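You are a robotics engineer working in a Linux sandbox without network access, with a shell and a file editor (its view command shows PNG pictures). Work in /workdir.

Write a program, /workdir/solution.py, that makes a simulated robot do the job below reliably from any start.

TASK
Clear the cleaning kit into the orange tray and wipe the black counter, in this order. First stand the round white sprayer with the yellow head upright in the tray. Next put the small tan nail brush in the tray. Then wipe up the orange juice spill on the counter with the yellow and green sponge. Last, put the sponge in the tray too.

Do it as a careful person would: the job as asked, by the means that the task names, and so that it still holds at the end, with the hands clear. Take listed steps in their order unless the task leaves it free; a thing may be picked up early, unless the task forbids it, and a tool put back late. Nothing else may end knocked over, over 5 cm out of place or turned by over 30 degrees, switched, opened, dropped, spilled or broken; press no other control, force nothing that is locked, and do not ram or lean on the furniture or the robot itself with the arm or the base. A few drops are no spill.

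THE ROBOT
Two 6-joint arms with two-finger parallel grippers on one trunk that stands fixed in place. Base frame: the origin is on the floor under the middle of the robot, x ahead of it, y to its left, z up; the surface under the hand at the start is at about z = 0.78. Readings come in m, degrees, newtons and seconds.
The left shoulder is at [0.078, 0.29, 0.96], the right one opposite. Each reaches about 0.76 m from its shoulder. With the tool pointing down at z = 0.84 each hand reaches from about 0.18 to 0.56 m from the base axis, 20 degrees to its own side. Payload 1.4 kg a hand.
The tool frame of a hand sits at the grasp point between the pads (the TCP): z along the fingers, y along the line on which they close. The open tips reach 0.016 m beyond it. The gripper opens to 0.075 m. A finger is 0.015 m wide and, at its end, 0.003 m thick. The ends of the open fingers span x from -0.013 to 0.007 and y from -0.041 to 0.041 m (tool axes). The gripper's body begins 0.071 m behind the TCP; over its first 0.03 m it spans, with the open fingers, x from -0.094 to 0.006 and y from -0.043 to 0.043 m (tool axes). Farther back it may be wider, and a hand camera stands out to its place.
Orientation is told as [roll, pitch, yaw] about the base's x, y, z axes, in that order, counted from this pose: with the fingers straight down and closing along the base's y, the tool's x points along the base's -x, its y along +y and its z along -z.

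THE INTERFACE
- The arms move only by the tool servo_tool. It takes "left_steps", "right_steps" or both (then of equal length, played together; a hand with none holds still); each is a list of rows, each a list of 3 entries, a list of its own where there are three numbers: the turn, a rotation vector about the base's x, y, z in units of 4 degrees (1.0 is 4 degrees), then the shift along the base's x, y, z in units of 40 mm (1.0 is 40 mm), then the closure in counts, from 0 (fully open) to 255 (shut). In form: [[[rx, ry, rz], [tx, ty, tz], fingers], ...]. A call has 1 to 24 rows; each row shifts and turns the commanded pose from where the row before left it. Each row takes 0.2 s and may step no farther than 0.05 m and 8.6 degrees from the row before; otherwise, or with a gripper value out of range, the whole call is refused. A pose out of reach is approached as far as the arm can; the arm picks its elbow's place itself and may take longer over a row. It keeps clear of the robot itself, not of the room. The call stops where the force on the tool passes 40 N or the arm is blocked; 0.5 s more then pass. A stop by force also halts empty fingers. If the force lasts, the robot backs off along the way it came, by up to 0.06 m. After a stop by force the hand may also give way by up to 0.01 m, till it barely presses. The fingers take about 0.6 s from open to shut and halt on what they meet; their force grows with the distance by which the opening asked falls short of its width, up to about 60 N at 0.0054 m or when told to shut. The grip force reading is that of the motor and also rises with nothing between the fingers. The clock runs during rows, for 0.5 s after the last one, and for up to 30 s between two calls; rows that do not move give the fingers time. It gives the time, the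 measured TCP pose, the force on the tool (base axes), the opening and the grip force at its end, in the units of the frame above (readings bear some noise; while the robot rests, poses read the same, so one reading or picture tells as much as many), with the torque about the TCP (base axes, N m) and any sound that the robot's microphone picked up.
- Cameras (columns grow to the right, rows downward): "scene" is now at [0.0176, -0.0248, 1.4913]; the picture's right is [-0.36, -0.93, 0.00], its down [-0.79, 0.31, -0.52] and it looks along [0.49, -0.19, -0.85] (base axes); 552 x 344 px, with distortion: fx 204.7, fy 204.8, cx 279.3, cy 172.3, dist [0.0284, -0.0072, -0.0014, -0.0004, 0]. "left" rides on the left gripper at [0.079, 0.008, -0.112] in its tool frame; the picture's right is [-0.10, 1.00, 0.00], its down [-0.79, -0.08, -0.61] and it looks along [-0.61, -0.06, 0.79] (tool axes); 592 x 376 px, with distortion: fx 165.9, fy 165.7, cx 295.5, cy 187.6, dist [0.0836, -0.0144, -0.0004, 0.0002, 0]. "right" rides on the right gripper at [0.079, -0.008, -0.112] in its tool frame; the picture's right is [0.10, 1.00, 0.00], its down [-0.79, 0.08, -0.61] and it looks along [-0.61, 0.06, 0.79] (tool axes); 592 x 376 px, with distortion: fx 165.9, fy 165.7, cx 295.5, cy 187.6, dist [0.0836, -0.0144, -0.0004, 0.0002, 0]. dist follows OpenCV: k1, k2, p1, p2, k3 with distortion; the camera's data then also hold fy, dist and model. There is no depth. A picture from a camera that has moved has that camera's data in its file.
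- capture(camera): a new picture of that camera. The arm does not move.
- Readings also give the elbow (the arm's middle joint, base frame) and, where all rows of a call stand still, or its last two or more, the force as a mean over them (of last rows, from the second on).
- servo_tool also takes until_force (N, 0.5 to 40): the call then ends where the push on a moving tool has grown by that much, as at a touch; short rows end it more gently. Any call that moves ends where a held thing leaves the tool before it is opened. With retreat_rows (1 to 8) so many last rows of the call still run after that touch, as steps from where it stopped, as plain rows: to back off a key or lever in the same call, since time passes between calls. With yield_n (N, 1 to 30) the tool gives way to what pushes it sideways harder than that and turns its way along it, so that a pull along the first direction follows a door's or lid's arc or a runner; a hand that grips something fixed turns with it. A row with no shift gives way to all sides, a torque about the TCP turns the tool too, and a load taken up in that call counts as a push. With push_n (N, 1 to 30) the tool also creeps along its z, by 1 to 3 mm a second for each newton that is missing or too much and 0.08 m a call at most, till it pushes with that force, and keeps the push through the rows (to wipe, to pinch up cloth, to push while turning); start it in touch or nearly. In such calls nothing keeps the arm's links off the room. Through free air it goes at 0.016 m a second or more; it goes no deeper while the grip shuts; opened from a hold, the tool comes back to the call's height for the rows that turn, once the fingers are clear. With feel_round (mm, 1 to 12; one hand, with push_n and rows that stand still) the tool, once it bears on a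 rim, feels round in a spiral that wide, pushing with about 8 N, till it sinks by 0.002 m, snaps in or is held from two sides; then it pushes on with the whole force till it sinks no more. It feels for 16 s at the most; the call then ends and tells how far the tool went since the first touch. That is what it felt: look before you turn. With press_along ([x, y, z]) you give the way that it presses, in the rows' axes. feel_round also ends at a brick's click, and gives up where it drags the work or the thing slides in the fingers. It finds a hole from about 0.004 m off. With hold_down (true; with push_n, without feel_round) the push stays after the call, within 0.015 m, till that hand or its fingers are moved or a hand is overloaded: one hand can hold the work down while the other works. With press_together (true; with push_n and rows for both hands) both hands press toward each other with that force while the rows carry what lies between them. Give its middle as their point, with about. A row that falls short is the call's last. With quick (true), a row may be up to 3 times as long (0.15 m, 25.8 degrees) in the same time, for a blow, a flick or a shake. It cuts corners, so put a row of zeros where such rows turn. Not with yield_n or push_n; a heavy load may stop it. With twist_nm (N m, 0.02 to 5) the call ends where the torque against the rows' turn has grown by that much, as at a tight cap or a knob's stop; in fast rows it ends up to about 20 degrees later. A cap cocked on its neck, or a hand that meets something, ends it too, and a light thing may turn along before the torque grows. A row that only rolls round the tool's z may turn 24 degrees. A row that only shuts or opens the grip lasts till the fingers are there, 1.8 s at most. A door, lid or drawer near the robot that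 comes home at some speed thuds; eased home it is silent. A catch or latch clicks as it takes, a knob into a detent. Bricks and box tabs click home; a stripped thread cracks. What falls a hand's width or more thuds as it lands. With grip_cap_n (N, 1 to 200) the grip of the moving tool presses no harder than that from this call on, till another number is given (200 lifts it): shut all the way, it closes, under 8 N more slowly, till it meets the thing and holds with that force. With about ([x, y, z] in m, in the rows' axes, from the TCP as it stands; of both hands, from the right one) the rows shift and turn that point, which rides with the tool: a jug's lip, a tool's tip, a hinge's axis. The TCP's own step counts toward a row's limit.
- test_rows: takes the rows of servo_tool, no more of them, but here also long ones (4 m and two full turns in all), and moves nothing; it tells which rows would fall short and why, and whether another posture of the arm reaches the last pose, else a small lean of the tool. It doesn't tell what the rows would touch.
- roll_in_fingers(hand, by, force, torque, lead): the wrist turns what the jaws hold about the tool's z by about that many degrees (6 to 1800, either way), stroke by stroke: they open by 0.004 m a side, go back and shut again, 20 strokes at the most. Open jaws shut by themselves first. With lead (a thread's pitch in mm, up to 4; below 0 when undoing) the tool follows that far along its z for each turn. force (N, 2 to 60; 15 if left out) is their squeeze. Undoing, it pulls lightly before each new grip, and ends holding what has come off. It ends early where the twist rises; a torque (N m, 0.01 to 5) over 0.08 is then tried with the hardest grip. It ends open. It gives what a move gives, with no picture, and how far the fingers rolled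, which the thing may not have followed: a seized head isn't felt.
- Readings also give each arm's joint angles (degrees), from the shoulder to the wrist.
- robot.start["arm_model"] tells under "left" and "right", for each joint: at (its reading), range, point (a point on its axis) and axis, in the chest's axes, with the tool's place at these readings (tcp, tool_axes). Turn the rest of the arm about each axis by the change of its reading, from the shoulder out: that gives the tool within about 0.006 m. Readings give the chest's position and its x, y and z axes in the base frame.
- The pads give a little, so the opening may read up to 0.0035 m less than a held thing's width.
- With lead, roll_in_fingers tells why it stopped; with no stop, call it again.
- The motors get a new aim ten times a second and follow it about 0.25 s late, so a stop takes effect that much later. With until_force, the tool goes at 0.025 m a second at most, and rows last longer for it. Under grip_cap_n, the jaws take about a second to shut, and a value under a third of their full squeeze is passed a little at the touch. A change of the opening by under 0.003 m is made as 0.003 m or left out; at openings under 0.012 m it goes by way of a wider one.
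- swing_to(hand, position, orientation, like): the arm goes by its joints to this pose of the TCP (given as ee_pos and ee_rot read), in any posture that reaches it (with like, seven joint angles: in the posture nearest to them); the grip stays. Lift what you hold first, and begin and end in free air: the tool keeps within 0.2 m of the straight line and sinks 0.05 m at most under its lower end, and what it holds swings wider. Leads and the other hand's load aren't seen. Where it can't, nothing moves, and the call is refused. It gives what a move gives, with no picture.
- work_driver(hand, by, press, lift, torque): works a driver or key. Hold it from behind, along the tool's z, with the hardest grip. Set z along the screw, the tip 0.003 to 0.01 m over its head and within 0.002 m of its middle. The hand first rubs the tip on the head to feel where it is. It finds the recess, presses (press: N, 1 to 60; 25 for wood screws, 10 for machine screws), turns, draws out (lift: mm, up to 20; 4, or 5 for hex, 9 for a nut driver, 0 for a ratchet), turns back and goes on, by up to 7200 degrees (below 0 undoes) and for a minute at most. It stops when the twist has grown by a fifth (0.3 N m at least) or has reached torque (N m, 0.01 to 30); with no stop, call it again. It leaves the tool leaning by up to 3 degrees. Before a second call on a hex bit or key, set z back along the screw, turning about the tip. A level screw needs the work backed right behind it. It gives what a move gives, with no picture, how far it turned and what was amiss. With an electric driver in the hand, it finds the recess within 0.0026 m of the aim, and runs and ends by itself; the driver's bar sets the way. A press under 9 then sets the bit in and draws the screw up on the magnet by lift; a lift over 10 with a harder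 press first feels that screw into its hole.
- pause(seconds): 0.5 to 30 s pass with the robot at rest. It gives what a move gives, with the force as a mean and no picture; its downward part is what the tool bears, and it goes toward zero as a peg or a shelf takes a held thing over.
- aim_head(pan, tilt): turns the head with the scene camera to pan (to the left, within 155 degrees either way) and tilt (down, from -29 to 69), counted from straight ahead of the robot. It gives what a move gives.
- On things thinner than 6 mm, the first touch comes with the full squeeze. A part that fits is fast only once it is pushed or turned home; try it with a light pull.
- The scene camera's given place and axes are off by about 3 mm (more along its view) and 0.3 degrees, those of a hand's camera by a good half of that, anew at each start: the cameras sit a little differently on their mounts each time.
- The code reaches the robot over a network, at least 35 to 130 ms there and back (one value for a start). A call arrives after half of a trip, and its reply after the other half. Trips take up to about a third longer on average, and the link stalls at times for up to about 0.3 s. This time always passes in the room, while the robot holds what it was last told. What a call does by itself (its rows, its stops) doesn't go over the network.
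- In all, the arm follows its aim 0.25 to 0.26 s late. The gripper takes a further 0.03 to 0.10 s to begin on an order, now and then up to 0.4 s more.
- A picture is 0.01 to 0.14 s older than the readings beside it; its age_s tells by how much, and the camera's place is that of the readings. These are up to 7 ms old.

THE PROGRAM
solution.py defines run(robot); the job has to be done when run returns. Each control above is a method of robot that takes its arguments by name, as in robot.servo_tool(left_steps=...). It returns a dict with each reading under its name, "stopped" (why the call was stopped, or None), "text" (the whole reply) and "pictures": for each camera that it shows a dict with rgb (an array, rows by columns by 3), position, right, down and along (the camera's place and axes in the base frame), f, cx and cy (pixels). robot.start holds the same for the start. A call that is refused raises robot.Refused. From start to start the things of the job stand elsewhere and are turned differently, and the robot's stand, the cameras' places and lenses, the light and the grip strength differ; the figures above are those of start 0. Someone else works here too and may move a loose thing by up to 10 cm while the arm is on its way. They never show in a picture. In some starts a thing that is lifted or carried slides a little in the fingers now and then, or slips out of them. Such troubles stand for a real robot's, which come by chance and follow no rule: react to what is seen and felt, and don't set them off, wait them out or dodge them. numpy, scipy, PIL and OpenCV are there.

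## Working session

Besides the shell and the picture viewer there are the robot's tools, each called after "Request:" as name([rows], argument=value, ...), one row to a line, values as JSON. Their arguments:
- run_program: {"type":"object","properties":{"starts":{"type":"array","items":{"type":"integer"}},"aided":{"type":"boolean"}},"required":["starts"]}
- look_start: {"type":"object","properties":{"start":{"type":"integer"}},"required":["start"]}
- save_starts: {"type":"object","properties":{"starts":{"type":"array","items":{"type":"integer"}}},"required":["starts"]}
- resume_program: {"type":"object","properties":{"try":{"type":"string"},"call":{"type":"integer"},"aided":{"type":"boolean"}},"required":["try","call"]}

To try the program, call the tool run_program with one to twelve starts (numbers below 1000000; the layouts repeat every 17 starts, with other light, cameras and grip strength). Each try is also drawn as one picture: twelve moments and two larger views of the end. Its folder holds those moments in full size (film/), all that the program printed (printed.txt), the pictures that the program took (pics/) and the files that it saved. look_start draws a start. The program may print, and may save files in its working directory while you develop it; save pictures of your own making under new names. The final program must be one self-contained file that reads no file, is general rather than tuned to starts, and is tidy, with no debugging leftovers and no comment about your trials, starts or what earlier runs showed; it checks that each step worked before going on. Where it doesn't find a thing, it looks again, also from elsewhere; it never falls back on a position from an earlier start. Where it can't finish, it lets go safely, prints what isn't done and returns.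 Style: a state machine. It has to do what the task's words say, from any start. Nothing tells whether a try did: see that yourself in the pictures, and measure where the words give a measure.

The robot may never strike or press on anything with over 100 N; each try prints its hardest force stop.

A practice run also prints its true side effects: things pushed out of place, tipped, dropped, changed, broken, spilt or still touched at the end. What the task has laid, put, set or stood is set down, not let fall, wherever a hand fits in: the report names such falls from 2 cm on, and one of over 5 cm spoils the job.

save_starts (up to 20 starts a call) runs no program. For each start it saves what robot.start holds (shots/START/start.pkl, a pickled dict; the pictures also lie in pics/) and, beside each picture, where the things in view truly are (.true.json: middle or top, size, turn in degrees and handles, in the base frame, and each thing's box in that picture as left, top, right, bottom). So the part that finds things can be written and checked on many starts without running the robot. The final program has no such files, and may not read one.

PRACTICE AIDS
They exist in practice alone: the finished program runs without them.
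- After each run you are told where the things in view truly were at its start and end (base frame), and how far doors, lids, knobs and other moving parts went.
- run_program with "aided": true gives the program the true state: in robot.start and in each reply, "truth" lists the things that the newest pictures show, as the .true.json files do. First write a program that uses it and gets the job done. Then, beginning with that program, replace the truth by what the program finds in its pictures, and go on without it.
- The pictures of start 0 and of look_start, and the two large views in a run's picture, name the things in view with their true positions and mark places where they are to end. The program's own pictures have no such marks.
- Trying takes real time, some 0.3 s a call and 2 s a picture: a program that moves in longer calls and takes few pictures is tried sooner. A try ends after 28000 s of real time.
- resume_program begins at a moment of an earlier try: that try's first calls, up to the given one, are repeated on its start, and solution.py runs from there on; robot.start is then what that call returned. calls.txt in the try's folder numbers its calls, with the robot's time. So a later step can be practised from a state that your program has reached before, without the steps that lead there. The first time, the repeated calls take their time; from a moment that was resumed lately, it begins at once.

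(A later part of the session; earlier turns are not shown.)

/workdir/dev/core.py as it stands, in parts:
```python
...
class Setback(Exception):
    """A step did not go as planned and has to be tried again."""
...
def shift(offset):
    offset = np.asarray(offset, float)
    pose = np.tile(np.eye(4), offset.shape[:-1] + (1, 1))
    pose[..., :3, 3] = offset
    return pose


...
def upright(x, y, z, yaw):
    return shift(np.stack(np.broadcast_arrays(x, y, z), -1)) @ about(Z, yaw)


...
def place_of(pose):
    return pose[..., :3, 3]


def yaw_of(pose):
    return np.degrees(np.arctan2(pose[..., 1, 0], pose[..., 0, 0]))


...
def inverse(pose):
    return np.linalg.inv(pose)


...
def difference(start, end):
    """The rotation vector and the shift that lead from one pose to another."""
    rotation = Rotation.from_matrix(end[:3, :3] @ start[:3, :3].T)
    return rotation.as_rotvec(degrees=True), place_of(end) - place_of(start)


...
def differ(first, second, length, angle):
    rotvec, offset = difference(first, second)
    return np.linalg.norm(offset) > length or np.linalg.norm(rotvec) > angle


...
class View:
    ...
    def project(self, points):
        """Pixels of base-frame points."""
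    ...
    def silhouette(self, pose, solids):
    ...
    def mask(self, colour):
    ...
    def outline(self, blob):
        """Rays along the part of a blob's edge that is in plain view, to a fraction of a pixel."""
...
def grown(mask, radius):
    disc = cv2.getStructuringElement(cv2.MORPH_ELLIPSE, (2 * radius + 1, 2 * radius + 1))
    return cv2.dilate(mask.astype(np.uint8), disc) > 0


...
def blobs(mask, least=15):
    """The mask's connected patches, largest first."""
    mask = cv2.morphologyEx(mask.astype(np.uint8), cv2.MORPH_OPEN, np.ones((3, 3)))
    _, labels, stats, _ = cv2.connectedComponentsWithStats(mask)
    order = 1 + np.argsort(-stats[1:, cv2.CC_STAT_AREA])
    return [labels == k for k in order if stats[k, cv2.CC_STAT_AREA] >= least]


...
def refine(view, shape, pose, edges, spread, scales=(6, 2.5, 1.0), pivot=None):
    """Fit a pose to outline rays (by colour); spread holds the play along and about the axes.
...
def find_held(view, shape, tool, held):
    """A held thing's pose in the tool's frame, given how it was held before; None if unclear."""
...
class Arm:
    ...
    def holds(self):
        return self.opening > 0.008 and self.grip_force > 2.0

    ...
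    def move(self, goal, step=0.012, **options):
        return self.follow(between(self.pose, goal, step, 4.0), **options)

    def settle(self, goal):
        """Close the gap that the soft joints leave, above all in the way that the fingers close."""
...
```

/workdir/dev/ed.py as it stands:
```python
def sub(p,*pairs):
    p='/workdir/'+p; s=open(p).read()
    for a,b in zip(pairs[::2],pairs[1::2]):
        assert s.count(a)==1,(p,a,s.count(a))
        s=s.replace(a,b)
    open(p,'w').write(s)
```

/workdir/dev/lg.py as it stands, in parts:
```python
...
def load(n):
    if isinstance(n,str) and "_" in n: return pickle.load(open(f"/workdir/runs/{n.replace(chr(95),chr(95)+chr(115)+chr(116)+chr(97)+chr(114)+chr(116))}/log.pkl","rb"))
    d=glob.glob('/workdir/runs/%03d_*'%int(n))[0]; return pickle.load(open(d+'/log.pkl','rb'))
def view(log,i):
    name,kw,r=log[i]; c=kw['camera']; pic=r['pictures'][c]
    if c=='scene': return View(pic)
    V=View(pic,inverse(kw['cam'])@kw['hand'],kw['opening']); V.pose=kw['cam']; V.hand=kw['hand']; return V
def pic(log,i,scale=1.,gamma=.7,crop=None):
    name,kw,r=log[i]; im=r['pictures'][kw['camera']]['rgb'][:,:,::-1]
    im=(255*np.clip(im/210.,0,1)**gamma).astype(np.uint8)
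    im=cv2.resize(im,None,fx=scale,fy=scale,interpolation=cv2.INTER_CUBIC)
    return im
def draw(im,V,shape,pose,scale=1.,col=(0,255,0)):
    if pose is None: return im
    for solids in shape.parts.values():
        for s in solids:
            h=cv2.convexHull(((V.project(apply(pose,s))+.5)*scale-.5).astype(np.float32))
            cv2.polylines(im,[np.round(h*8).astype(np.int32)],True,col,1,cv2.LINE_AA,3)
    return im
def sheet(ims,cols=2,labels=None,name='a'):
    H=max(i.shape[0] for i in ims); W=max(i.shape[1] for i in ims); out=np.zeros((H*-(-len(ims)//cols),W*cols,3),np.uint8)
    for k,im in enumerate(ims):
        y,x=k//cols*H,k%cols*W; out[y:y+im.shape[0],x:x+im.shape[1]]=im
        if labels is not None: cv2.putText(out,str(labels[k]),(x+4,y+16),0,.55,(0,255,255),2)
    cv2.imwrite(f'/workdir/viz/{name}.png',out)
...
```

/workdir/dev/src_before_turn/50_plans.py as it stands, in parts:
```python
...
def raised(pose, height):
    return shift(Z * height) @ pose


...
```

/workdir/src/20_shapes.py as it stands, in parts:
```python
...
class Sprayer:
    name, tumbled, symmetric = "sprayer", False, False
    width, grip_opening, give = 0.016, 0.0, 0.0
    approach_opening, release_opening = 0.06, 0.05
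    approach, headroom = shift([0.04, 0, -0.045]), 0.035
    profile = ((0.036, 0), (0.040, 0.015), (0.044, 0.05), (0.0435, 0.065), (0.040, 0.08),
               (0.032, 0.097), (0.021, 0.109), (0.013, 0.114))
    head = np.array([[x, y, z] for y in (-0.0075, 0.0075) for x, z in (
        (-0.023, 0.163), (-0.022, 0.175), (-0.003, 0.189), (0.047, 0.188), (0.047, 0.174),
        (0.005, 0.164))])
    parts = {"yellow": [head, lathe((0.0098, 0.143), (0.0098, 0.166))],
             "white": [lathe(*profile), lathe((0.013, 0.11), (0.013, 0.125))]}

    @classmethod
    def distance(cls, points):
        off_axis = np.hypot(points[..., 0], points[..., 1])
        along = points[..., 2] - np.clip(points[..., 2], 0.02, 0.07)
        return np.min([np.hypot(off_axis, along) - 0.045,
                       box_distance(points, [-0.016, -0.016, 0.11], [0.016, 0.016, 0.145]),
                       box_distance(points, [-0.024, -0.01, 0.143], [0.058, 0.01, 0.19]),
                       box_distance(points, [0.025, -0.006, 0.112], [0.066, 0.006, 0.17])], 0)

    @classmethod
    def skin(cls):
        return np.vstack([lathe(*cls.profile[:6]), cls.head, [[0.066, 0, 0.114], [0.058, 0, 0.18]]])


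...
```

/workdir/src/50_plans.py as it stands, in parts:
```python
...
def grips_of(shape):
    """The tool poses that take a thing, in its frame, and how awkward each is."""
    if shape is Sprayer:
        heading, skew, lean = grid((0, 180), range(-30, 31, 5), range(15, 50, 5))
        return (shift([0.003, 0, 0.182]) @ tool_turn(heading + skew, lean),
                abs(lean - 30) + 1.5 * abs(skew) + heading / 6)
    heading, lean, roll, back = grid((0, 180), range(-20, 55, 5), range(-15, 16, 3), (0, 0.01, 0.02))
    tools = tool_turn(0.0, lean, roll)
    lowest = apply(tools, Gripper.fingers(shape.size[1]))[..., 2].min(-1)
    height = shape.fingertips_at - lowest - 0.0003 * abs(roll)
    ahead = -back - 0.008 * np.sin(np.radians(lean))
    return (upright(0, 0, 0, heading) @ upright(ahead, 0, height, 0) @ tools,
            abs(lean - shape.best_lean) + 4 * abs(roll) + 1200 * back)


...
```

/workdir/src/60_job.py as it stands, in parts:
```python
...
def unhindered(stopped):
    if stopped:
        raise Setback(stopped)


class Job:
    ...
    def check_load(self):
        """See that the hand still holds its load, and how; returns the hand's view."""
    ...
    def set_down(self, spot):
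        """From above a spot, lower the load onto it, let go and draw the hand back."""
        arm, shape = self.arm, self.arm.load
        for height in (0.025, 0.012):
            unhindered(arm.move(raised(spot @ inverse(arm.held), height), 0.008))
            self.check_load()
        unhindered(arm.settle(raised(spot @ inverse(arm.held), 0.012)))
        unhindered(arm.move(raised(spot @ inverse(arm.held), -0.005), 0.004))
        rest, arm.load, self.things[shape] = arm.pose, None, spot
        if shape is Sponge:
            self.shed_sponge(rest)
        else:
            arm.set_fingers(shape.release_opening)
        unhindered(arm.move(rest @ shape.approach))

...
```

View /workdir/viz/a.png

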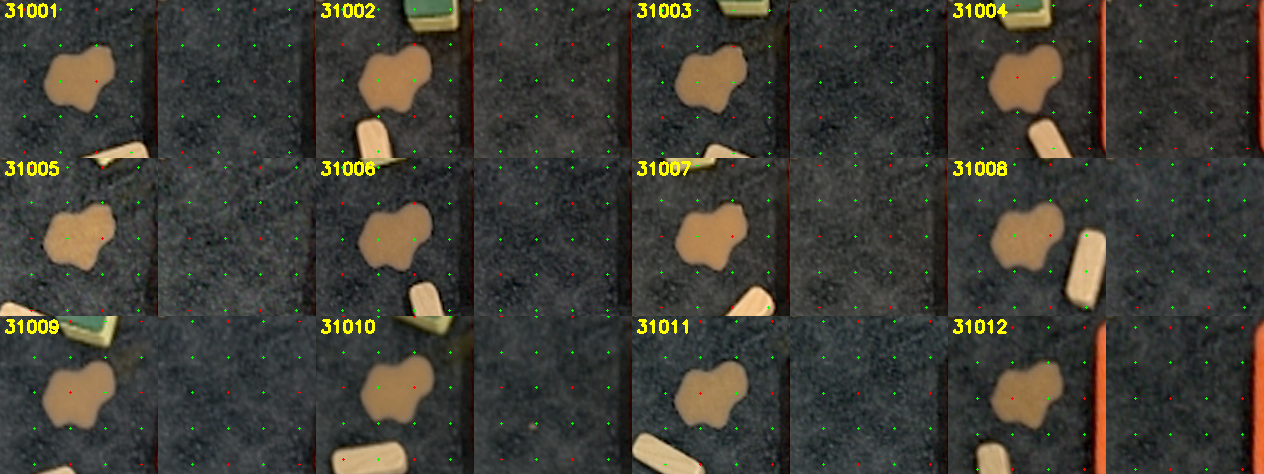

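```bash
cd /workdir/dev && cat > t46.py <<'E'
from lg import *
import os
rows=[]
for d in [d for p in sys.argv[1:] for d in sorted(glob.glob('/workdir/runs/%s_*'%p))]:
    log=pickle.load(open(d+'/log.pkl','rb')); st=None
    for i,e in enumerate(log):
        for s in e[1].get('states',[]): st=s
        if e[0]=='servo_tool' and st[0]=='grasp' and st[1]['shape']=='Sprayer' and len(e[1].get('right_steps',[]))==6 and e[1]['right_steps'][0][2]==255:
            h0=inverse(log[i+2][1]['held']); nx=log[i+2][1].get('states')
            h1=inverse(nx[0][1]['arms']['right']['held']) if nx and nx[0][1]['arms']['right']['held'] is not None else h0*np.nan
            rows.append((round(1000*(h1[2,3]-h0[2,3])),os.path.basename(d),i,e[2]['right_opening'],log[i+1][2]['right_opening'],e[2]['right_grip_force'],(1000*place_of(h0)).round(0),round(yaw_of(h0)),round(st[1]['aim'][2,3],3)))
for r in sorted(rows,key=lambda r:r[3]): print(*r)
E
python3 t46.py 020 021 027
```

```text
-1 020_start21 25 0.015 0.015 57.0 [  3.   0. 180.] 180 0.773
21 021_start12012 26 0.015 0.0145 55.9 [  4.  -0. 183.] 180 0.777
13 021_start6006 26 0.015 0.0147 56.1 [  3.   0. 182.] 180 0.78
-2 027_start31010 25 0.015 0.015 51.5 [  4.   0. 183.] -180 0.78
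-1 020_start20 27 0.0151 0.0151 53.9 [  4.  -0. 184.] -180 0.777
-2 020_start25 26 0.0151 0.0151 59.1 [  3.   0. 183.] -180 0.778
-2 020_start27 24 0.0151 0.0151 55.8 [  3.   1. 183.] -180 0.778
-1 021_start7007 25 0.0151 0.0151 53.7 [  4.   0. 183.] 180 0.776
-1 027_start31002 27 0.0151 0.0151 51.4 [  4.   0. 183.] 180 0.778
-4 027_start31007 25 0.0151 0.0151 59.2 [  4.   1. 181.] 180 0.779
-2 027_start31001 24 0.0152 0.0152 56.0 [  3.   1. 183.] -180 0.778
14 021_start8008 26 0.0153 0.0146 56.3 [  3.  -0. 183.] -180 0.777
-2 020_start53 27 0.0154 0.0154 51.8 [  4.   1. 183.] -180 0.779
0 021_start2002 26 0.0155 0.0155 56.0 [  3.  -0. 180.] -180 0.776
-1 021_start3003 27 0.0155 0.0155 51.9 [  3.  -0. 182.] -180 0.78
14 027_start31004 26 0.0155 0.0148 55.5 [  3.  -0. 180.] -180 0.777
0 027_start31012 25 0.0156 0.0156 56.5 [  3.   0. 180.] -180 0.776
-2 020_start17 25 0.0159 0.0159 60.2 [  3.   1. 182.] -180 0.779
19 027_start31009 26 0.0161 0.0146 56.1 [  3.  -0. 183.] -180 0.778
-1 021_start9009 26 0.0163 0.016 59.0 [  5.   0. 181.] 180 0.778
-1 020_start23 26 0.0164 0.0164 53.0 [  4.   0. 182.] -180 0.776
0 020_start33 26 0.0164 0.0164 58.9 [  4.   0. 182.] -180 0.777
0 021_start5005 27 0.0166 0.0166 51.8 [  3.  -0. 182.] -180 0.78
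-1 027_start31005 27 0.0169 0.0169 50.1 [  3.  -0. 182.] -180 0.777
0 027_start31006 27 0.0175 0.0175 51.0 [  3.  -0. 180.] -180 0.78
-2 027_start31011 26 0.0176 0.0176 54.1 [  3.   0. 181.] 180 0.778
0 021_start11011 25 0.0177 0.0177 59.0 [  2.   0. 182.] -180 0.779
-1 021_start4004 25 0.0177 0.0177 60.3 [  3.   0. 179.] 180 0.775
-2 027_start31003 25 0.0177 0.0177 58.9 [  3.   0. 182.] -180 0.778
-1 027_start31008 24 0.0178 0.0178 59.7 [  3.   0. 180.] 180 0.779
-1 021_start10010 27 0.0179 0.0179 50.5 [  3.  -0. 182.] -180 0.777
-1 027_start31009 47 0.0182 0.0182 56.1 [  2.   0. 178.] 180 0.776
-1 020_start22 24 0.0184 0.0184 56.1 [  2.   0. 182.] 180 0.779
-2 021_start1001 26 0.0186 0.0186 50.8 [  2.   0. 182.] -180 0.778
-1 020_start36 26 0.0189 0.0189 52.1 [  3.   0. 181.] -180 0.78
```

```bash
cd /workdir/dev && cat > t47.py <<'E'
from lg import *
import os
ims=[];lab=[]
for d in [d for p in sys.argv[1:] for d in sorted(glob.glob('/workdir/runs/%s*'%p))]:
    log=pickle.load(open(d+'/log.pkl','rb')); st=None
    for i,e in enumerate(log):
        for s in e[1].get('states',[]): st=s
        if e[0]=='servo_tool' and st[0]=='grasp' and st[1]['shape']=='Brush' and len(e[1].get('left_steps',[]))==6 and e[1]['left_steps'][0][2]==255:
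            V=view(log,i+2); h=log[i+2][1]['held']; f=find_held(V,Brush,V.hand,h)
            nx=log[i+3][2]
            print(os.path.basename(d),i,e[2]['left_opening'],log[i+1][2]['left_opening'],nx['left_opening'],(nx['stopped'] or '')[:20],None if f is None else [v.round(4) for v in difference(inverse(h),inverse(f))], round(V.hand[2,3],3), nx['left_ee_pos'][2])
            if nx['stopped'] or len(ims)<1: ims.append(draw(pic(log,i+2),V,Brush,V.hand@h)[60:330,150:450]); lab.append(os.path.basename(d))
sheet(ims,5,lab)
E
python3 t47.py 021 024 027
```

```text
021_start1001 59 0.0352 0.0352 0.0352  [array([-0.4092,  1.1758, -1.775 ]), array([ 0.0001,  0.0019, -0.0008])] 0.825 0.9025
021_start10010 63 0.0352 0.0352 0.0352  [array([ 0.0761,  1.3605, -0.0026]), array([ 0.0003, -0.0001,  0.0024])] 0.831 0.8889
021_start11011 59 0.0351 0.0351 0.0 stopped in row 5 (le [array([-0.2274, -0.5226, -0.4332]), array([ 0.0018, -0.001 ,  0.0012])] 0.828 0.9098
021_start11011 83 0.0351 0.0351 0.0351  [array([-0.3013,  0.2958, -0.9068]), array([-0.0002,  0.0013,  0.0008])] 0.826 0.8957
021_start12012 59 0.0352 0.0352 0.0 stopped in row 6 (le [array([ 0.0323, -0.4969, -0.2411]), array([ 0.    , -0.0009,  0.0016])] 0.827 0.9115
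021_start12012 80 0.035 0.035 0.035  [array([ 0.135 , -0.7312,  0.1245]), array([ 0.0007, -0.0008,  0.0018])] 0.829 0.8946
021_start2002 59 0.0353 0.0353 0.0353  [array([ 0.0413,  0.1948, -0.1018]), array([ 0.0002,  0.0007, -0.0003])] 0.823 0.8966
021_start3003 60 0.0353 0.0353 0.0 stopped in row 5 (le [array([ 0.0812, -0.3513,  0.9145]), array([-0.001 , -0.0005,  0.0014])] 0.824 0.8705
021_start4004 59 0.0354 0.0354 0.035  [array([ 0.1349,  0.4052, -0.1015]), array([-0.0011, -0.0014,  0.0005])] 0.829 0.8948
021_start5005 72 0.0352 0.0352 0.0352  [array([-0.3298, -0.5537,  0.0016]), array([-0.0003, -0.0015, -0.0002])] 0.827 0.8899
021_start6006 71 0.0352 0.0352 0.0352  [array([  0.5023, -14.7792,  -2.171 ]), array([ 0.0315,  0.0024, -0.0162])] 0.825 0.9097
021_start7007 61 0.0353 0.0353 0.0353  [array([-0.0529,  1.2352, -0.5324]), array([-0.0005,  0.0021,  0.0023])] 0.83 0.9063
021_start8008 59 0.0354 0.0354 0.035  [array([ 0.0877, -0.6648,  0.0832]), array([-0.0001, -0.0003,  0.0011])] 0.829 0.8958
021_start9009 59 0.0354 0.0354 0.0354  [array([-0.1071,  5.9361,  0.0536]), array([0.0021, 0.0003, 0.004 ])] 0.829 0.8978Traceback (most recent call last):
  File "/workdir/dev/t47.py", line 9, in <module>
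    V=view(log,i+2); h=log[i+2][1]['held']; f=find_held(V,Brush,V.hand,h)
  File "/workdir/dev/lg.py", line 9, in view
    name,kw,r=log[i]; c=kw['camera']; pic=r['pictures'][c]
                        ~~^^^^^^^^^^
KeyError: 'camera'
```

View /workdir/viz/a.png

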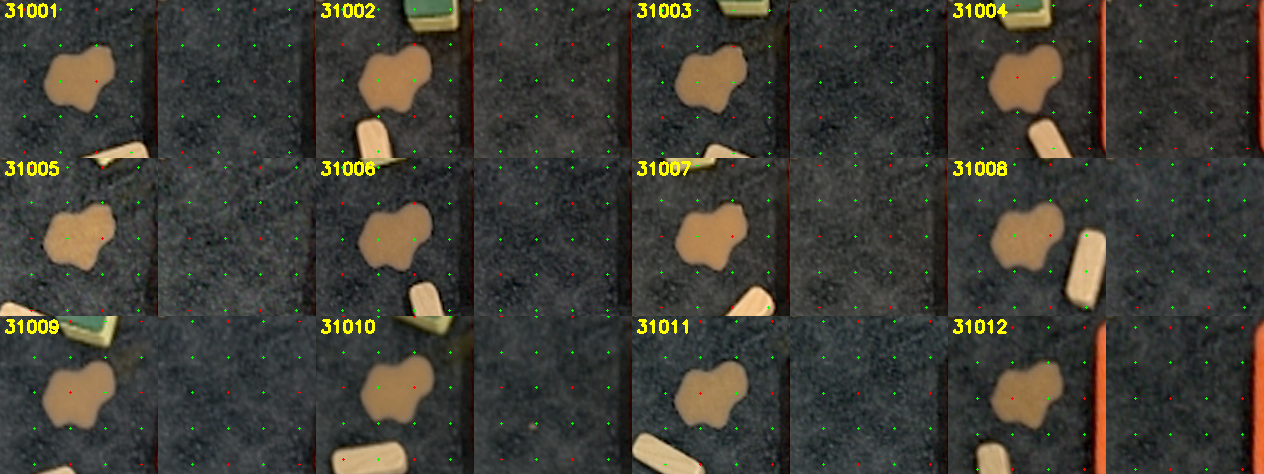

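```bash
cd /workdir/dev && cat > t47.py <<'E'
from lg import *
import os,core
ims=[];lab=[]
K=getattr(core,sys.argv[1])
for d in [d for p in sys.argv[2:] for d in sorted(glob.glob('/workdir/runs/%s*'%p))]:
    log=pickle.load(open(d+'/log.pkl','rb')); st=None; out=[]
    for i,e in enumerate(log):
        if e[0]=='capture' and e[1].get('load')==K.__name__:
            V=view(log,i); h=e[1]['held']; f=find_held(V,K,V.hand,h)
            if f is None: out.append('%d:-'%i); continue
            r,o=difference(inverse(h),inverse(f)); out.append('%d:%.0f,%.0f,p%.0f,o%.1f'%(i,1000*o[0],1000*o[2],r[1],1000*e[1]['opening']))
            if np.linalg.norm(o)>.006 and len(ims)<15: ims.append(draw(draw(pic(log,i),V,K,V.hand@h),V,K,V.hand@f,1.,(255,0,255))[20:290,150:450]); lab.append(os.path.basename(d)[9:]+' %d'%i)
    print(os.path.basename(d),*out)
sheet(ims,5,lab)
E
python3 t47.py Brush 021 027
```

```text
021_start1001 61:0,-1,p1,o35.2 63:-1,2,p0,o35.2 66:-6,10,p-31,o35.2 68:-3,-5,p-9,o35.2
021_start10010 65:0,2,p1,o35.2 68:-0,5,p2,o35.2 71:-3,4,p-6,o35.2 73:-8,10,p-3,o35.0
021_start11011 61:2,1,p-1,o35.1 85:-0,1,p0,o35.1 87:-1,-2,p6,o35.1 90:-2,-1,p-12,o35.1 92:-4,7,p-30,o35.1
021_start12012 61:0,2,p-0,o35.2 82:1,2,p-1,o35.0 84:2,3,p-1,o35.0 87:3,-4,p8,o35.0 89:4,-5,p9,o35.0
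021_start2002 61:0,-0,p0,o35.3 63:-1,1,p1,o35.3 66:-2,8,p-32,o35.3 68:1,-8,p-11,o35.3
021_start3003 62:-1,1,p-0,o35.3
021_start4004 61:-1,1,p0,o35.4 63:1,4,p0,o35.0 66:1,-2,p9,o35.0 68:1,-4,p11,o35.0
021_start5005 74:-0,-0,p-1,o35.2 76:2,2,p-1,o35.2 79:2,-5,p7,o35.2 81:2,-6,p9,o35.2
021_start6006 73:31,-16,p-15,o35.2 76:-2,-0,p6,o35.2 79:-2,-6,p-7,o35.2 81:-2,-7,p-9,o35.2
021_start7007 63:-1,2,p1,o35.3 66:-2,7,p0,o35.3 69:-4,0,p-8,o35.3 71:-6,0,p-9,o35.3
021_start8008 61:-0,1,p-1,o35.4 63:1,1,p-1,o35.0 66:1,2,p-0,o35.0 68:2,-6,p10,o35.0
021_start9009 61:2,4,p6,o35.4 63:5,1,p-7,o35.4 66:6,-4,p8,o35.4 68:6,-6,p7,o35.0
027_start31001 59:-1,-0,p1,o35.3 61:2,2,p-1,o35.3 64:3,-5,p8,o35.3 66:2,-7,p10,o35.3
027_start31002 62:-1,1,p0,o35.1 64:-3,3,p1,o35.1 67:-3,2,p0,o35.1 69:-6,-4,p-9,o35.1
027_start31003 60:1,-0,p0,o35.4 62:5,2,p-1,o35.4 65:3,-6,p8,o35.0 67:3,2,p27,o35.0
027_start31004 62:-0,0,p1,o35.2 64:-2,4,p2,o35.2 67:-3,-3,p-7,o35.2 69:-3,-4,p-9,o35.2
027_start31005 62:-0,2,p1,o35.3 65:-2,3,p2,o35.3 68:-3,-4,p-8,o35.3 70:-4,-4,p-9,o35.3
027_start31006 61:-2,4,p3,o35.1 63:-4,7,p2,o35.1 66:-5,-1,p-7,o35.1 68:-6,-1,p-8,o35.1
027_start31007 61:5,13,p27,o35.3 63:5,-0,p-4,o35.3 66:3,-7,p9,o35.3 68:1,-5,p17,o35.3
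027_start31008 59:-0,2,p-0,o35.2 61:4,14,p19,o35.2 64:5,14,p19,o35.2 66:3,4,p-1,o35.2
027_start31009 82:2,-1,p-5,o35.2 84:4,3,p-2,o35.2 87:3,-6,p8,o35.2 89:2,-6,p11,o35.2
027_start31010 60:0,0,p-1,o35.2 62:2,1,p-1,o35.2 65:1,-5,p8,o35.2 67:3,-5,p8,o35.2
027_start31011 65:-0,1,p1,o35.2 68:-2,2,p2,o35.2 71:-2,-5,p-7,o35.2 73:-1,-6,p-9,o35.2
027_start31012 60:-3,3,p0,o35.0 63:-5,5,p1,o35.0 66:-6,-2,p-8,o35.0 68:-11,16,p-48,o35.0
```

```bash
cd /workdir && cat > /tmp/e1.py <<'E'
import sys; sys.path.insert(0,'/workdir/dev')
from ed import sub
sub('src/50_plans.py','shift([0.003, 0, 0.182])','shift([0, 0, 0.17])')
sub('src/20_shapes.py','width, grip_opening, give = 0.016, 0.0, 0.0','width, grip_opening, give = 0.02, 0.0, 0.0')
sub('src/60_job.py',
'''        unhindered(arm.settle(raised(spot @ inverse(arm.held), 0.012)))
        unhindered(arm.move(raised(spot @ inverse(arm.held), -0.005), 0.004))
''','''        # From here on, a stop by force means that the load has touched down.
        tool = spot @ inverse(arm.held)
        stopped = arm.settle(raised(tool, 0.012)) or arm.move(raised(tool, -0.005), 0.004)
        if not arm.holds():
            raise Setback(stopped or f"the {shape.name} is not in the hand")
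''',
'''        self.check_load()
        if shape.tumbled or''','''        self.check_load()
        if differ(centred, inverse(arm.held), 0.008, 10):
            raise Setback(f"the {shape.name} has slid in the fingers")
        if shape.tumbled or''')
E
python3 /tmp/e1.py; python3 dev/build.py dev; python3 dev/build.py core; cd dev; cat t36.py | head -30
```

```text
import sys; sys.path.insert(0,'/workdir/dev')
from lg import *
from t19 import things_of
for s in range(17):
    class R: start=pickle.load(open(f'/workdir/shots/{s}/start.pkl','rb'))
    L=Arm(R,'left'); T=things_of(s); out=[]
    p=place_of(T[Sponge]); 
    for e4 in(-5,0,5):
        L.joint_error=np.array([0,0,0,e4,0,0.]); L.base_error=np.array([.0035*e4,0,0])
        for sh in(Sponge,):
            g=plan_grips(L,sh,without(T,Sprayer,Brush))
            if not g: out.append('none'); continue
            q=L.joints_for(T[sh]@g[0])-L.joint_error
            out.append('lean %3.0f roll %3.0f q3 %3.0f m%3.0f'%(*np.abs(np.degrees(np.arcsin(g[0][:2,2]))),q[2],L.margin(T[sh]@g[0])))
    L.joint_error*=0; L.base_error*=0
    g=plan_grips(L,Brush,T)[0]; q=L.joints_for(T[Brush]@g)
    Rr=Arm(R,'right'); g=plan_grips(Rr,Sprayer,T)[0]
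    print('%2d r %.3f off %3.0f'%(s,np.linalg.norm((p-place_of(L.base))[:2]),wrap(yaw_of(T[Sponge])-L.bearing(p),180)),' | '.join(out),'| brush q3 %3.0f'%q[2],'spr %3.0f'%Rr.joints_for(T[Sprayer]@g)[2])
```

Request:
run_program(starts=[31009,31004,6006,12012,3003])

```text
start 31009: the program ran to its end; ended at 165 s after 115 calls; force stops 0; side effects: none; picture: runs/028_start31009/film.png
truly, at the start (base frame, m): water sprayer middle [0.46, -0.22, 0.851], turned -90.0 degrees; tray top [0.439, 0.004, 0.784], turned 80.0 degrees; nail brush middle [0.355, 0.317, 0.797], turned 108.0 degrees; sponge middle [0.619, 0.256, 0.796]; yellow spray head middle [0.46, -0.204, 0.88], turned -90.0 degrees; red trigger middle [0.46, -0.181, 0.924], turned to -0.0 degrees (shut 0.0, open 20.0); orange tray middle [0.439, 0.004, 0.809], turned 80.0 degrees
truly, at the end (base frame, m): water sprayer middle [0.464, -0.066, 0.855], turned -144.0 degrees; tray top [0.439, 0.004, 0.784], turned 80.0 degrees; nail brush middle [0.488, 0.04, 0.801], turned 95.0 degrees; sponge middle [0.413, 0.032, 0.8]
truly, parts that move: red trigger turns from 0 (shut) to 20 (open) degrees: -0 at the start, -0 to -0 on the way, -0 at the end; top counter drawer slides from 0 (shut) to 420 (open) mm: 0 at the start, 0 to 0 on the way, 0 at the end; middle counter drawer slides from 0 (shut) to 420 (open) mm: 0 at the start, 0 to 0 on the way, 0 at the end; bathroom cleaner trigger turns from 0 (shut) to 20 (open) degrees: -0 at the start, -0 to -0 on the way, -0 at the end; left cupboard door turns from 0 (shut) to 100 (open) degrees: 0 at the start, 0 to 0 on the way, 0 at the end
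Done: the counter is wiped and the kit is in the tray.

start 31004: the program ran to its end; ended at 159 s after 115 calls; force stops 0; side effects: none; picture: runs/028_start31004/film.png
truly, at the start (base frame, m): water sprayer middle [0.46, -0.22, 0.851], turned -90.0 degrees; tray top [0.47, 0.02, 0.784], turned -90.0 degrees; nail brush middle [0.379, 0.229, 0.797], turned 27.0 degrees; sponge middle [0.619, 0.278, 0.796]; yellow spray head middle [0.46, -0.204, 0.88], turned -90.0 degrees; red trigger middle [0.46, -0.181, 0.924], turned to -0.0 degrees (shut 0.0, open 20.0); orange tray middle [0.47, 0.02, 0.809], turned -90.0 degrees
truly, at the end (base frame, m): water sprayer middle [0.503, -0.041, 0.855], turned -149.0 degrees; tray top [0.47, 0.02, 0.784], turned -90.0 degrees; nail brush middle [0.428, 0.039, 0.801], turned -90.0 degrees; sponge middle [0.503, 0.067, 0.8]
truly, parts that move: red trigger turns from 0 (shut) to 20 (open) degrees: -0 at the start, -0 to -0 on the way, -0 at the end; bathroom cleaner trigger turns from 0 (shut) to 20 (open) degrees: -0 at the start, -0 to -0 on the way, -0 at the end; top counter drawer slides from 0 (shut) to 420 (open) mm: 0 at the start, 0 to 0 on the way, 0 at the end; left cupboard door turns from 0 (shut) to 100 (open) degrees: 0 at the start, 0 to 0 on the way, 0 at the end
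Done: the counter is wiped and the kit is in the tray.

start 6006: the program ran to its end; ended at 240 s after 176 calls; force stops 0; side effects: none; picture: runs/028_start6006/film.png
truly, at the start (base frame, m): water sprayer middle [0.41, -0.32, 0.851], turned -90.0 degrees; tray top [0.414, -0.068, 0.784], turned -98.0 degrees; nail brush middle [0.328, 0.16, 0.797], turned -142.0 degrees; sponge middle [0.618, 0.197, 0.796]; red trigger middle [0.41, -0.281, 0.924], turned to -0.0 degrees (shut 0.0, open 20.0); orange tray middle [0.414, -0.068, 0.809], turned -98.0 degrees; yellow spray head middle [0.41, -0.304, 0.88], turned -90.0 degrees; checked cloth middle [0.628, -0.234, 0.792], its own corners [[0.675, -0.173, 0.781], [0.551, -0.145, 0.781], [0.556, -0.331, 0.781], [0.668, -0.293, 0.781]], 52% lying open; red-striped cloth middle [0.665, -0.035, 0.781], its own corners [[0.554, 0.054, 0.782], [0.565, -0.139, 0.782], [0.775, -0.12, 0.781], [0.762, 0.07, 0.782]], 97% lying open; empty soap carton middle [0.606, 0.334, 0.797], turned -104.0 degrees
truly, at the end (base frame, m): water sprayer middle [0.437, -0.135, 0.855], turned -157.0 degrees; tray top [0.414, -0.068, 0.784], turned -98.0 degrees; nail brush middle [0.376, -0.046, 0.801], turned 82.0 degrees; sponge middle [0.454, -0.028, 0.8]; yellow spray head middle [0.452, -0.129, 0.884], turned -157.0 degrees; laundry capsule middle [0.591, 0.483, 0.794], turned 4.0 degrees; red trigger middle [0.473, -0.12, 0.928], turned to -0.0 degrees (shut 0.0, open 20.0); laundry capsule middle [0.589, 0.526, 0.794], turned -2.0 degrees; empty soap carton middle [0.606, 0.334, 0.797], turned -104.0 degrees; capsule box middle [0.62, 0.505, 0.8], turned -90.0 degrees
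truly, parts that move: red trigger turns from 0 (shut) to 20 (open) degrees: -0 at the start, -0 to -0 on the way, -0 at the end; bathroom cleaner trigger turns from 0 (shut) to 20 (open) degrees: -0 at the start, -0 to -0 on the way, -0 at the end; top counter drawer slides from 0 (shut) to 420 (open) mm: 0 at the start, 0 to 0 on the way, 0 at the end; middle counter drawer slides from 0 (shut) to 420 (open) mm: 0 at the start, 0 to 0 on the way, 0 at the end; left cupboard door turns from 0 (shut) to 100 (open) degrees: 0 at the start, 0 to 0 on the way, 0 at the end
Setback in grasp: the sprayer has slid in the fingers
Done: the counter is wiped and the kit is in the tray.

start 12012: the program ran to its end; ended at 225 s after 161 calls; force stops 0; side effects: none; picture: runs/028_start12012/film.png
truly, at the start (base frame, m): water sprayer middle [0.46, -0.27, 0.851], turned -90.0 degrees; tray top [0.47, -0.03, 0.784], turned -90.0 degrees; nail brush middle [0.365, 0.174, 0.797], turned 106.0 degrees; sponge middle [0.707, 0.194, 0.796]; yellow spray head middle [0.46, -0.254, 0.88], turned -90.0 degrees; red trigger middle [0.46, -0.231, 0.924], turned to -0.0 degrees (shut 0.0, open 20.0); orange tray middle [0.47, -0.03, 0.809], turned -90.0 degrees
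truly, at the end (base frame, m): water sprayer middle [0.503, -0.094, 0.855], turned -152.0 degrees; tray top [0.47, -0.03, 0.784], turned -90.0 degrees; nail brush middle [0.424, -0.047, 0.801], turned 90.0 degrees; sponge middle [0.5, 0.007, 0.8]
truly, parts that move: red trigger turns from 0 (shut) to 20 (open) degrees: -0 at the start, -0 to -0 on the way, -0 at the end; bathroom cleaner trigger turns from 0 (shut) to 20 (open) degrees: -0 at the start, -0 to -0 on the way, -0 at the end; top counter drawer slides from 0 (shut) to 420 (open) mm: 0 at the start, 0 to 0 on the way, 0 at the end; left cupboard door turns from 0 (shut) to 100 (open) degrees: 0 at the start, 0 to 0 on the way, 0 at the end
Setback in set_aside: the sponge clings to the fingers
Done: the counter is wiped and the kit is in the tray.

start 3003: the program ran to its end; ended at 171 s after 118 calls; force stops 0; side effects: none; picture: runs/028_start3003/film.png
truly, at the start (base frame, m): water sprayer middle [0.41, -0.27, 0.851], turned -90.0 degrees; tray top [0.42, -0.03, 0.784], turned -90.0 degrees; nail brush middle [0.329, 0.246, 0.797], turned -170.0 degrees; sponge middle [0.564, 0.175, 0.796]; red trigger middle [0.41, -0.231, 0.924], turned to -0.0 degrees (shut 0.0, open 20.0); yellow spray head middle [0.41, -0.254, 0.88], turned -90.0 degrees; orange tray middle [0.42, -0.03, 0.809], turned -90.0 degrees; checked cloth middle [0.628, -0.184, 0.792], its own corners [[0.675, -0.123, 0.781], [0.551, -0.095, 0.781], [0.556, -0.281, 0.781], [0.668, -0.243, 0.781]], 52% lying open; red-striped cloth middle [0.665, 0.015, 0.781], its own corners [[0.554, 0.104, 0.782], [0.565, -0.089, 0.782], [0.775, -0.07, 0.781], [0.762, 0.12, 0.782]], 97% lying open
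truly, at the end (base frame, m): water sprayer middle [0.453, -0.097, 0.855], turned -148.0 degrees; tray top [0.42, -0.03, 0.784], turned -90.0 degrees; nail brush middle [0.469, 0.012, 0.801], turned 90.0 degrees; sponge middle [0.397, 0.009, 0.8]; laundry capsule middle [0.591, 0.533, 0.794], turned 4.0 degrees; laundry capsule middle [0.589, 0.576, 0.794], turned -2.0 degrees; yellow spray head middle [0.467, -0.089, 0.884], turned -148.0 degrees; empty soap carton middle [0.606, 0.384, 0.797], turned -104.0 degrees
truly, parts that move: red trigger turns from 0 (shut) to 20 (open) degrees: -0 at the start, -0 to -0 on the way, -0 at the end; bathroom cleaner trigger turns from 0 (shut) to 20 (open) degrees: -0 at the start, -0 to -0 on the way, -0 at the end; top counter drawer slides from 0 (shut) to 420 (open) mm: 0 at the start, 0 to 0 on the way, 0 at the end; middle counter drawer slides from 0 (shut) to 420 (open) mm: 0 at the start, 0 to 0 on the way, 0 at the end; left cupboard door turns from 0 (shut) to 100 (open) degrees: 0 at the start, 0 to 0 on the way, 0 at the end
Done: the counter is wiped and the kit is in the tray.
```

```bash
cd /workdir/dev && python3 t46.py 028; python3 t40.py 028; cd ..; sed -E 's/^(STATE [a-z_]+ [A-Za-z]+) .*(Sponge.: .[^)]*\)).*/\1 \2/' runs/028_start12012/trace.txt | awk '/STATE grasp Sponge/{f=1} f' | head -90 | tail -78 | cut -c1-150
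```

```text
0 028_start6006 54 0.0192 0.0192 56.1 [  1.   0. 170.] -180 0.779
0 028_start31004 26 0.0196 0.0196 56.1 [ -0.   0. 168.] 180 0.776
0 028_start3003 28 0.0197 0.0197 51.8 [ -0.  -0. 170.] 180 0.78
20 028_start6006 26 0.0197 0.0149 55.9 [ -0.  -0. 170.] 180 0.779
2 028_start31009 25 0.0199 0.0199 56.1 [ -1.  -0. 171.] -180 0.776
-1 028_start12012 25 0.02 0.02 55.8 [  0.   0. 169.] -180 0.777
028_start12012 Spr   4   1 y -7 | Bru   8  -3 y  0 | Spo   4  -6 y  2 1/2 1/0 1/2 0/1 wipes 1 aside 1 nudge 0 cling 3 left 0
028_start3003  Spr   4  -4 y -4 | Bru   6  -3 y -2 | Spo   2  -5 y -1 1/1 1/2 0/1 0/1 wipes 1 aside 0 nudge 0 cling 0 left 0
028_start31004 Spr   5   3 y -2 | Bru   7  -1 y  0 | Spo   3  -6 y -2 0/0 0/1 0/2 0/0 wipes 1 aside 0 nudge 0 cling 0 left 2
028_start31009 Spr   8  -2 y  0 | Bru   3  -5 y -2 | Spo  -1  -5 y  0 1/4 1/2 0/1 1/1 wipes 1 aside 0 nudge 0 cling 0 left 2
028_start6006  Spr   2  -1 y -1 | Bru   7  -5 y  0 | Spo   4  -9 y  1 0/20 0/1 0/0 1/2 0/1 1/2 0/1 wipes 1 aside 2 nudge 0 cling 0 left 2
  #88 capture left
  #89 t119.9 servo l x6  [0.7054, 0.1903, 0.8026] [-7.0, -48.3, 19.1] [-5.1, 0.8, 1.2] 0.0423 7.1  
  #90 t121.3 servo l x4  [0.7017, 0.1906, 0.818] [-5.9, -47.1, 18.3] [10.1, -2.4, -2.6] 0.042 6.8   err 9.7 1.0 3.4
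  #91 capture left
STATE set_aside Sponge Sponge': '(0.705 0.205 0.780 y11 t0)
    plan_counter_spot (0.545 0.345 0.780 y11 t0)
  #92 t126.0 servo l x18  [0.5453, 0.3308, 0.8408] [-8.2, -48.7, 19.9] [-1.4, -0.7, 1.0] 0.042 6.2  
  #93 t127.1 servo l x2  [0.5485, 0.3316, 0.8286] [-7.9, -48.2, 19.4] [-4.7, -1.0, 2.0] 0.042 6.2   err -0.5 -0.3 1.7
  #94 capture left
  #95 t128.3 servo l x2  [0.548, 0.3313, 0.8169] [-7.7, -48.8, 19.4] [0.1, -0.7, 2.2] 0.042 6.2   err -1.1 -0.5 0.3
  #96 capture left
  #97 t130.1 servo l x5  [0.5495, 0.3322, 0.8026] [-7.7, -48.8, 19.5] [-1.5, -0.4, 3.6] 0.042 6.6   err -4.3 0.1 -0.1
  #98 t131.8 servo l x4  [0.548, 0.3319, 0.7996] [-7.6, -48.5, 19.4] [0.6, -0.9, 1.9] 0.0643 1.0  
  #99 t133.0 servo l x2  [0.548, 0.3319, 0.7996] [-7.6, -48.6, 19.4] [1.0, 0.2, 1.7] 0.075 0.1  
  #100 t134.6 servo l x5  [0.5075, 0.3245, 0.8376] [-7.9, -48.9, 19.7] [6.1, 1.9, -2.3] 0.075 0.0   err -0.3 0.1 0.8
  #101 capture left
    sponge_lies_flat False
  #102 t136.5 servo l x5  [0.548, 0.3313, 0.799] [-6.8, -48.3, 18.8] [-2.5, -0.9, 2.9] 0.075 0.1   err 3.8 -0.6 1.0
  #103 t138.3 servo l x4  [0.5505, 0.3317, 0.8] [-7.1, -48.9, 19.0] [-2.9, 0.4, 2.0] 0.0517 4.0  
  #104 t140.0 servo l x4  [0.551, 0.3318, 0.8002] [-7.0, -48.8, 19.0] [-1.8, -0.4, 1.3] 0.064 0.2  
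  #105 t141.2 servo l x2  [0.5518, 0.3319, 0.801] [-7.1, -49.1, 19.1] [-0.3, 0.1, 0.5] 0.075 0.0  
  #106 t143.0 servo l x5  [0.5056, 0.3241, 0.8389] [-7.6, -48.7, 19.2] [4.3, 0.0, -2.8] 0.075 0.0   err -0.1 0.1 -1.5
  #107 capture left
    sponge_lies_flat False
  #108 t144.9 servo l x5  [0.5459, 0.3324, 0.7982] [-7.3, -48.1, 19.5] [-3.8, -1.0, 2.4] 0.075 0.0   err 5.6 0.9 0.1
  #109 t146.5 servo l x4  [0.5474, 0.3329, 0.7989] [-7.5, -48.5, 19.4] [-3.7, -0.9, 1.1] 0.0517 4.3  
  #110 t148.2 servo l x4  [0.5475, 0.3325, 0.799] [-7.4, -48.5, 19.4] [-3.4, 0.6, 1.6] 0.0638 0.1  
  #111 t149.4 servo l x2  [0.5476, 0.3328, 0.799] [-7.4, -48.5, 19.4] [-3.8, -0.2, 0.5] 0.0747 0.1  
  #112 t151.1 servo l x5  [0.5096, 0.3236, 0.8391] [-8.2, -49.0, 19.7] [3.7, 1.1, -3.1] 0.0747 0.0   err -2.7 -1.1 1.3
  #113 capture left
    sponge_lies_flat False
  #114 t153.0 servo l x5  [0.5469, 0.3344, 0.8019] [-7.9, -48.5, 19.8] [-5.5, -2.1, 2.6] 0.0747 0.1   err 1.9 2.7 -1.2
  #115 t154.7 servo l x4  [0.5491, 0.3341, 0.804] [-7.7, -48.9, 19.7] [-3.5, 0.3, 2.6] 0.0515 4.6  
SETBACK the sponge clings to the fingers
STATE recover Sponge Sponge': '(0.545 0.345 0.780 y11 t0)
  #116 t156.3 servo l x4  [0.5495, 0.3344, 0.8043] [-7.9, -48.9, 19.5] [-2.1, -0.3, 1.6] 0.0745 0.1  
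  #117 t158.1 servo l x6  [0.4964, 0.3209, 0.8474] [-8.0, -49.1, 19.8] [3.5, 0.8, -4.1] 0.0745 0.1   err 0.8 -3.8 0.4
STATE survey Sponge Sponge': '(0.545 0.345 0.780 y11 t0)
  #118 t162.0 servo l x16  [0.2586, 0.4481, 1.0358] [-1.7, -10.0, 45.0] [0.4, 0.2, -1.6] 0.0745 0.0  
  #119 capture scene
    find_tray (0.472 -0.024 0.780 y90 t0)
    plan_grips []
    plan_grips lean 20 roll 0 yaw 180
STATE reach Sponge Sponge': '(0.557 0.341 0.780 y8 t0)
  #120 t164.1 servo l x1  [0.2587, 0.4482, 1.0359] [-1.8, -10.1, 45.0] [0.0, -0.1, -2.9] 0.0745 0.1  
    plan_grips lean 20 roll 0 yaw 180
  #121 t167.6 servo l x14  [0.5388, 0.3259, 0.871] [-3.1, -17.4, 13.9] [-5.2, 0.2, -0.1] 0.0745 0.2  
  #122 capture left
    look_closely Sponge(0.550 0.346 0.782 y11 t0)
STATE grasp Sponge Sponge': '(0.550 0.346 0.780 y11 t0)
  #123 t168.9 servo l x2  [0.5411, 0.3296, 0.8487] [-3.1, -18.3, 16.4] [-5.8, -2.0, 1.9] 0.0745 0.0   err -1.3 -1.0 -0.6
  #124 capture left
    look_closely Sponge(0.550 0.348 0.781 y11 t0)
  #125 t170.1 servo l x1  [0.5424, 0.3331, 0.84] [-2.6, -18.4, 16.3] [-3.5, 0.2, 0.8] 0.0745 0.0   err -0.3 0.1 -0.2
  #126 t170.9 servo l x1  [0.545, 0.3331, 0.8307] [-2.9, -17.8, 16.4] [-7.3, -0.9, -0.6] 0.0745 0.1   err 0.5 -0.4 1.7
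  #127 t171.8 servo l x1  [0.5487, 0.3331, 0.827] [-2.9, -18.3, 16.3] [5.3, 0.7, 0.0] 0.0745 0.1   err -1.7 -1.0 -1.5
  #128 t172.7 servo l x1  [0.55, 0.3357, 0.8195] [-3.1, -18.1, 16.7] [-6.0, -0.5, 1.3] 0.0745 0.0   err -0.7 1.3 -1.7
  #129 t173.5 servo l x1  [0.5498, 0.3345, 0.8065] [-2.5, -17.3, 16.4] [-5.0, -0.9, 0.9] 0.0745 0.0   err 4.1 0.1 2.5
  #130 t174.5 servo l x1  [0.5544, 0.3359, 0.8091] [-3.3, -18.2, 16.4] [7.1, 0.5, -2.6] 0.0745 0.0   err -1.3 0.7 1.7
  #131 capture left
  #132 t176.7 servo l x6  [0.5555, 0.3358, 0.8108] [-3.4, -18.5, 16.4] [2.9, -1.0, -0.9] 0.0415 5.7  
  #133 t178.2 servo l x4  [0.5533, 0.3358, 0.8347] [-3.2, -18.1, 16.4] [-3.9, -1.4, -2.7] 0.0415 5.9   err 2.5 0.4 0.3
  #134 capture left
STATE wipe Sponge Sponge': '(0.550 0.348 0.780 y11 t0)
    plan_strokes [['(0.534 0.175 0.780 y30 t0)', '(0.459 0.305 0.780 y30 t0)'], ['(0.442 0.193 0.780 y-45 t0)', '(0.549 0.299 0.780 y-45 t0)']]
  #135 t180.9 servo l x8  [0.4751, 0.2776, 0.8352] [-2.5, -19.0, 35.6] [-2.9, 1.0, 1.1] 0.0415 5.3  
  #136 t186.3 servo l x24  [0.4822, 0.277, 0.8078] [-2.1, -19.3, 35.5] [-5.8, 1.9, 2.6] 0.0415 5.6  
  #137 t188.2 servo l x6  [0.489, 0.2533, 0.838] [-1.3, -18.3, 35.1] [0.3, 1.0, -2.2] 0.0415 5.3  
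  #138 capture left
  #139 t192.0 servo l x15  [0.5358, 0.2719, 0.8385] [-5.3, -19.6, -38.9] [-0.5, 0.0, 0.9] 0.0415 5.6  
  #140 t197.4 servo l x24  [0.5412, 0.2703, 0.8089] [-3.8, -21.9, -38.9] [8.0, 1.3, 1.7] 0.0415 5.9  
  #141 t199.3 servo l x6  [0.5134, 0.254, 0.8339] [-4.8, -19.2, -38.8] [-0.5, 0.3, -2.7] 0.0415 5.5  
  #142 capture left
STATE inspect Sponge Sponge': '(0.550 0.348 0.780 y11 t0)
  #143 capture scene
  #144 t201.4 servo l x5  [0.5606, 0.2835, 0.8612] [-4.7, -19.8, -38.7] [-10.0, -0.1, -1.4] 0.0415 5.1  
  #145 capture scene
STATE stow Sponge Sponge': '(0.550 0.348 0.780 y11 t0)
```

```bash
cd /workdir/dev && cat > t48.py <<'E'
from lg import *
log=load('028_12012'); spot=upright(.545,.345,.78,11); ims=[]
for i in (101,107,113):
    V=view(log,i); im=draw(pic(log,i,2.),V,Sponge,spot,2.)
    for shape in (SpongeTop, Sponge):
        (colour, solids), = shape.parts.items()
        for blob in blobs(V.mask(colour) & grown(V.silhouette(spot, solids), 30), 500)[:1]:
            rays = V.outline(blob)
            pose, share = refine(V, shape, spot, {colour: rays}, (0.02, 0.02, 0.008, 0, 0, 20), (20, 6, 1.0))
            print(i,shape.__name__,len(rays),place_of(pose),yaw_of(pose),share)
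            for r in V.project(place_of(V.pose)+rays@V.pose[:3,:3].T): cv2.circle(im,tuple(((r+.5)*2).astype(int)),1,(0,0,255) if shape is Sponge else (255,255,0),-1)
    draw(im,V,Sponge,pose,2.,(255,0,255))
    ims.append(im[100:500,380:800])
sheet(ims,3)
E
python3 t48.py
```

```text
101 SpongeTop 157 [0.5581 0.3439 0.7723] 8.954622212493266 0.5414012738853503
101 Sponge 216 [0.5518 0.3426 0.7758] 8.891455214827834 0.6666666666666666
107 SpongeTop 155 [0.5568 0.3422 0.7735] 8.115963396420579 0.5225806451612903
107 Sponge 212 [0.5503 0.3409 0.7777] 7.674033752904896 0.6650943396226415
113 SpongeTop 147 [0.5539 0.3445 0.7751] 8.570269759871673 0.5850340136054422
113 Sponge 204 [0.552  0.3434 0.7776] 8.748510613129998 0.6813725490196079
```

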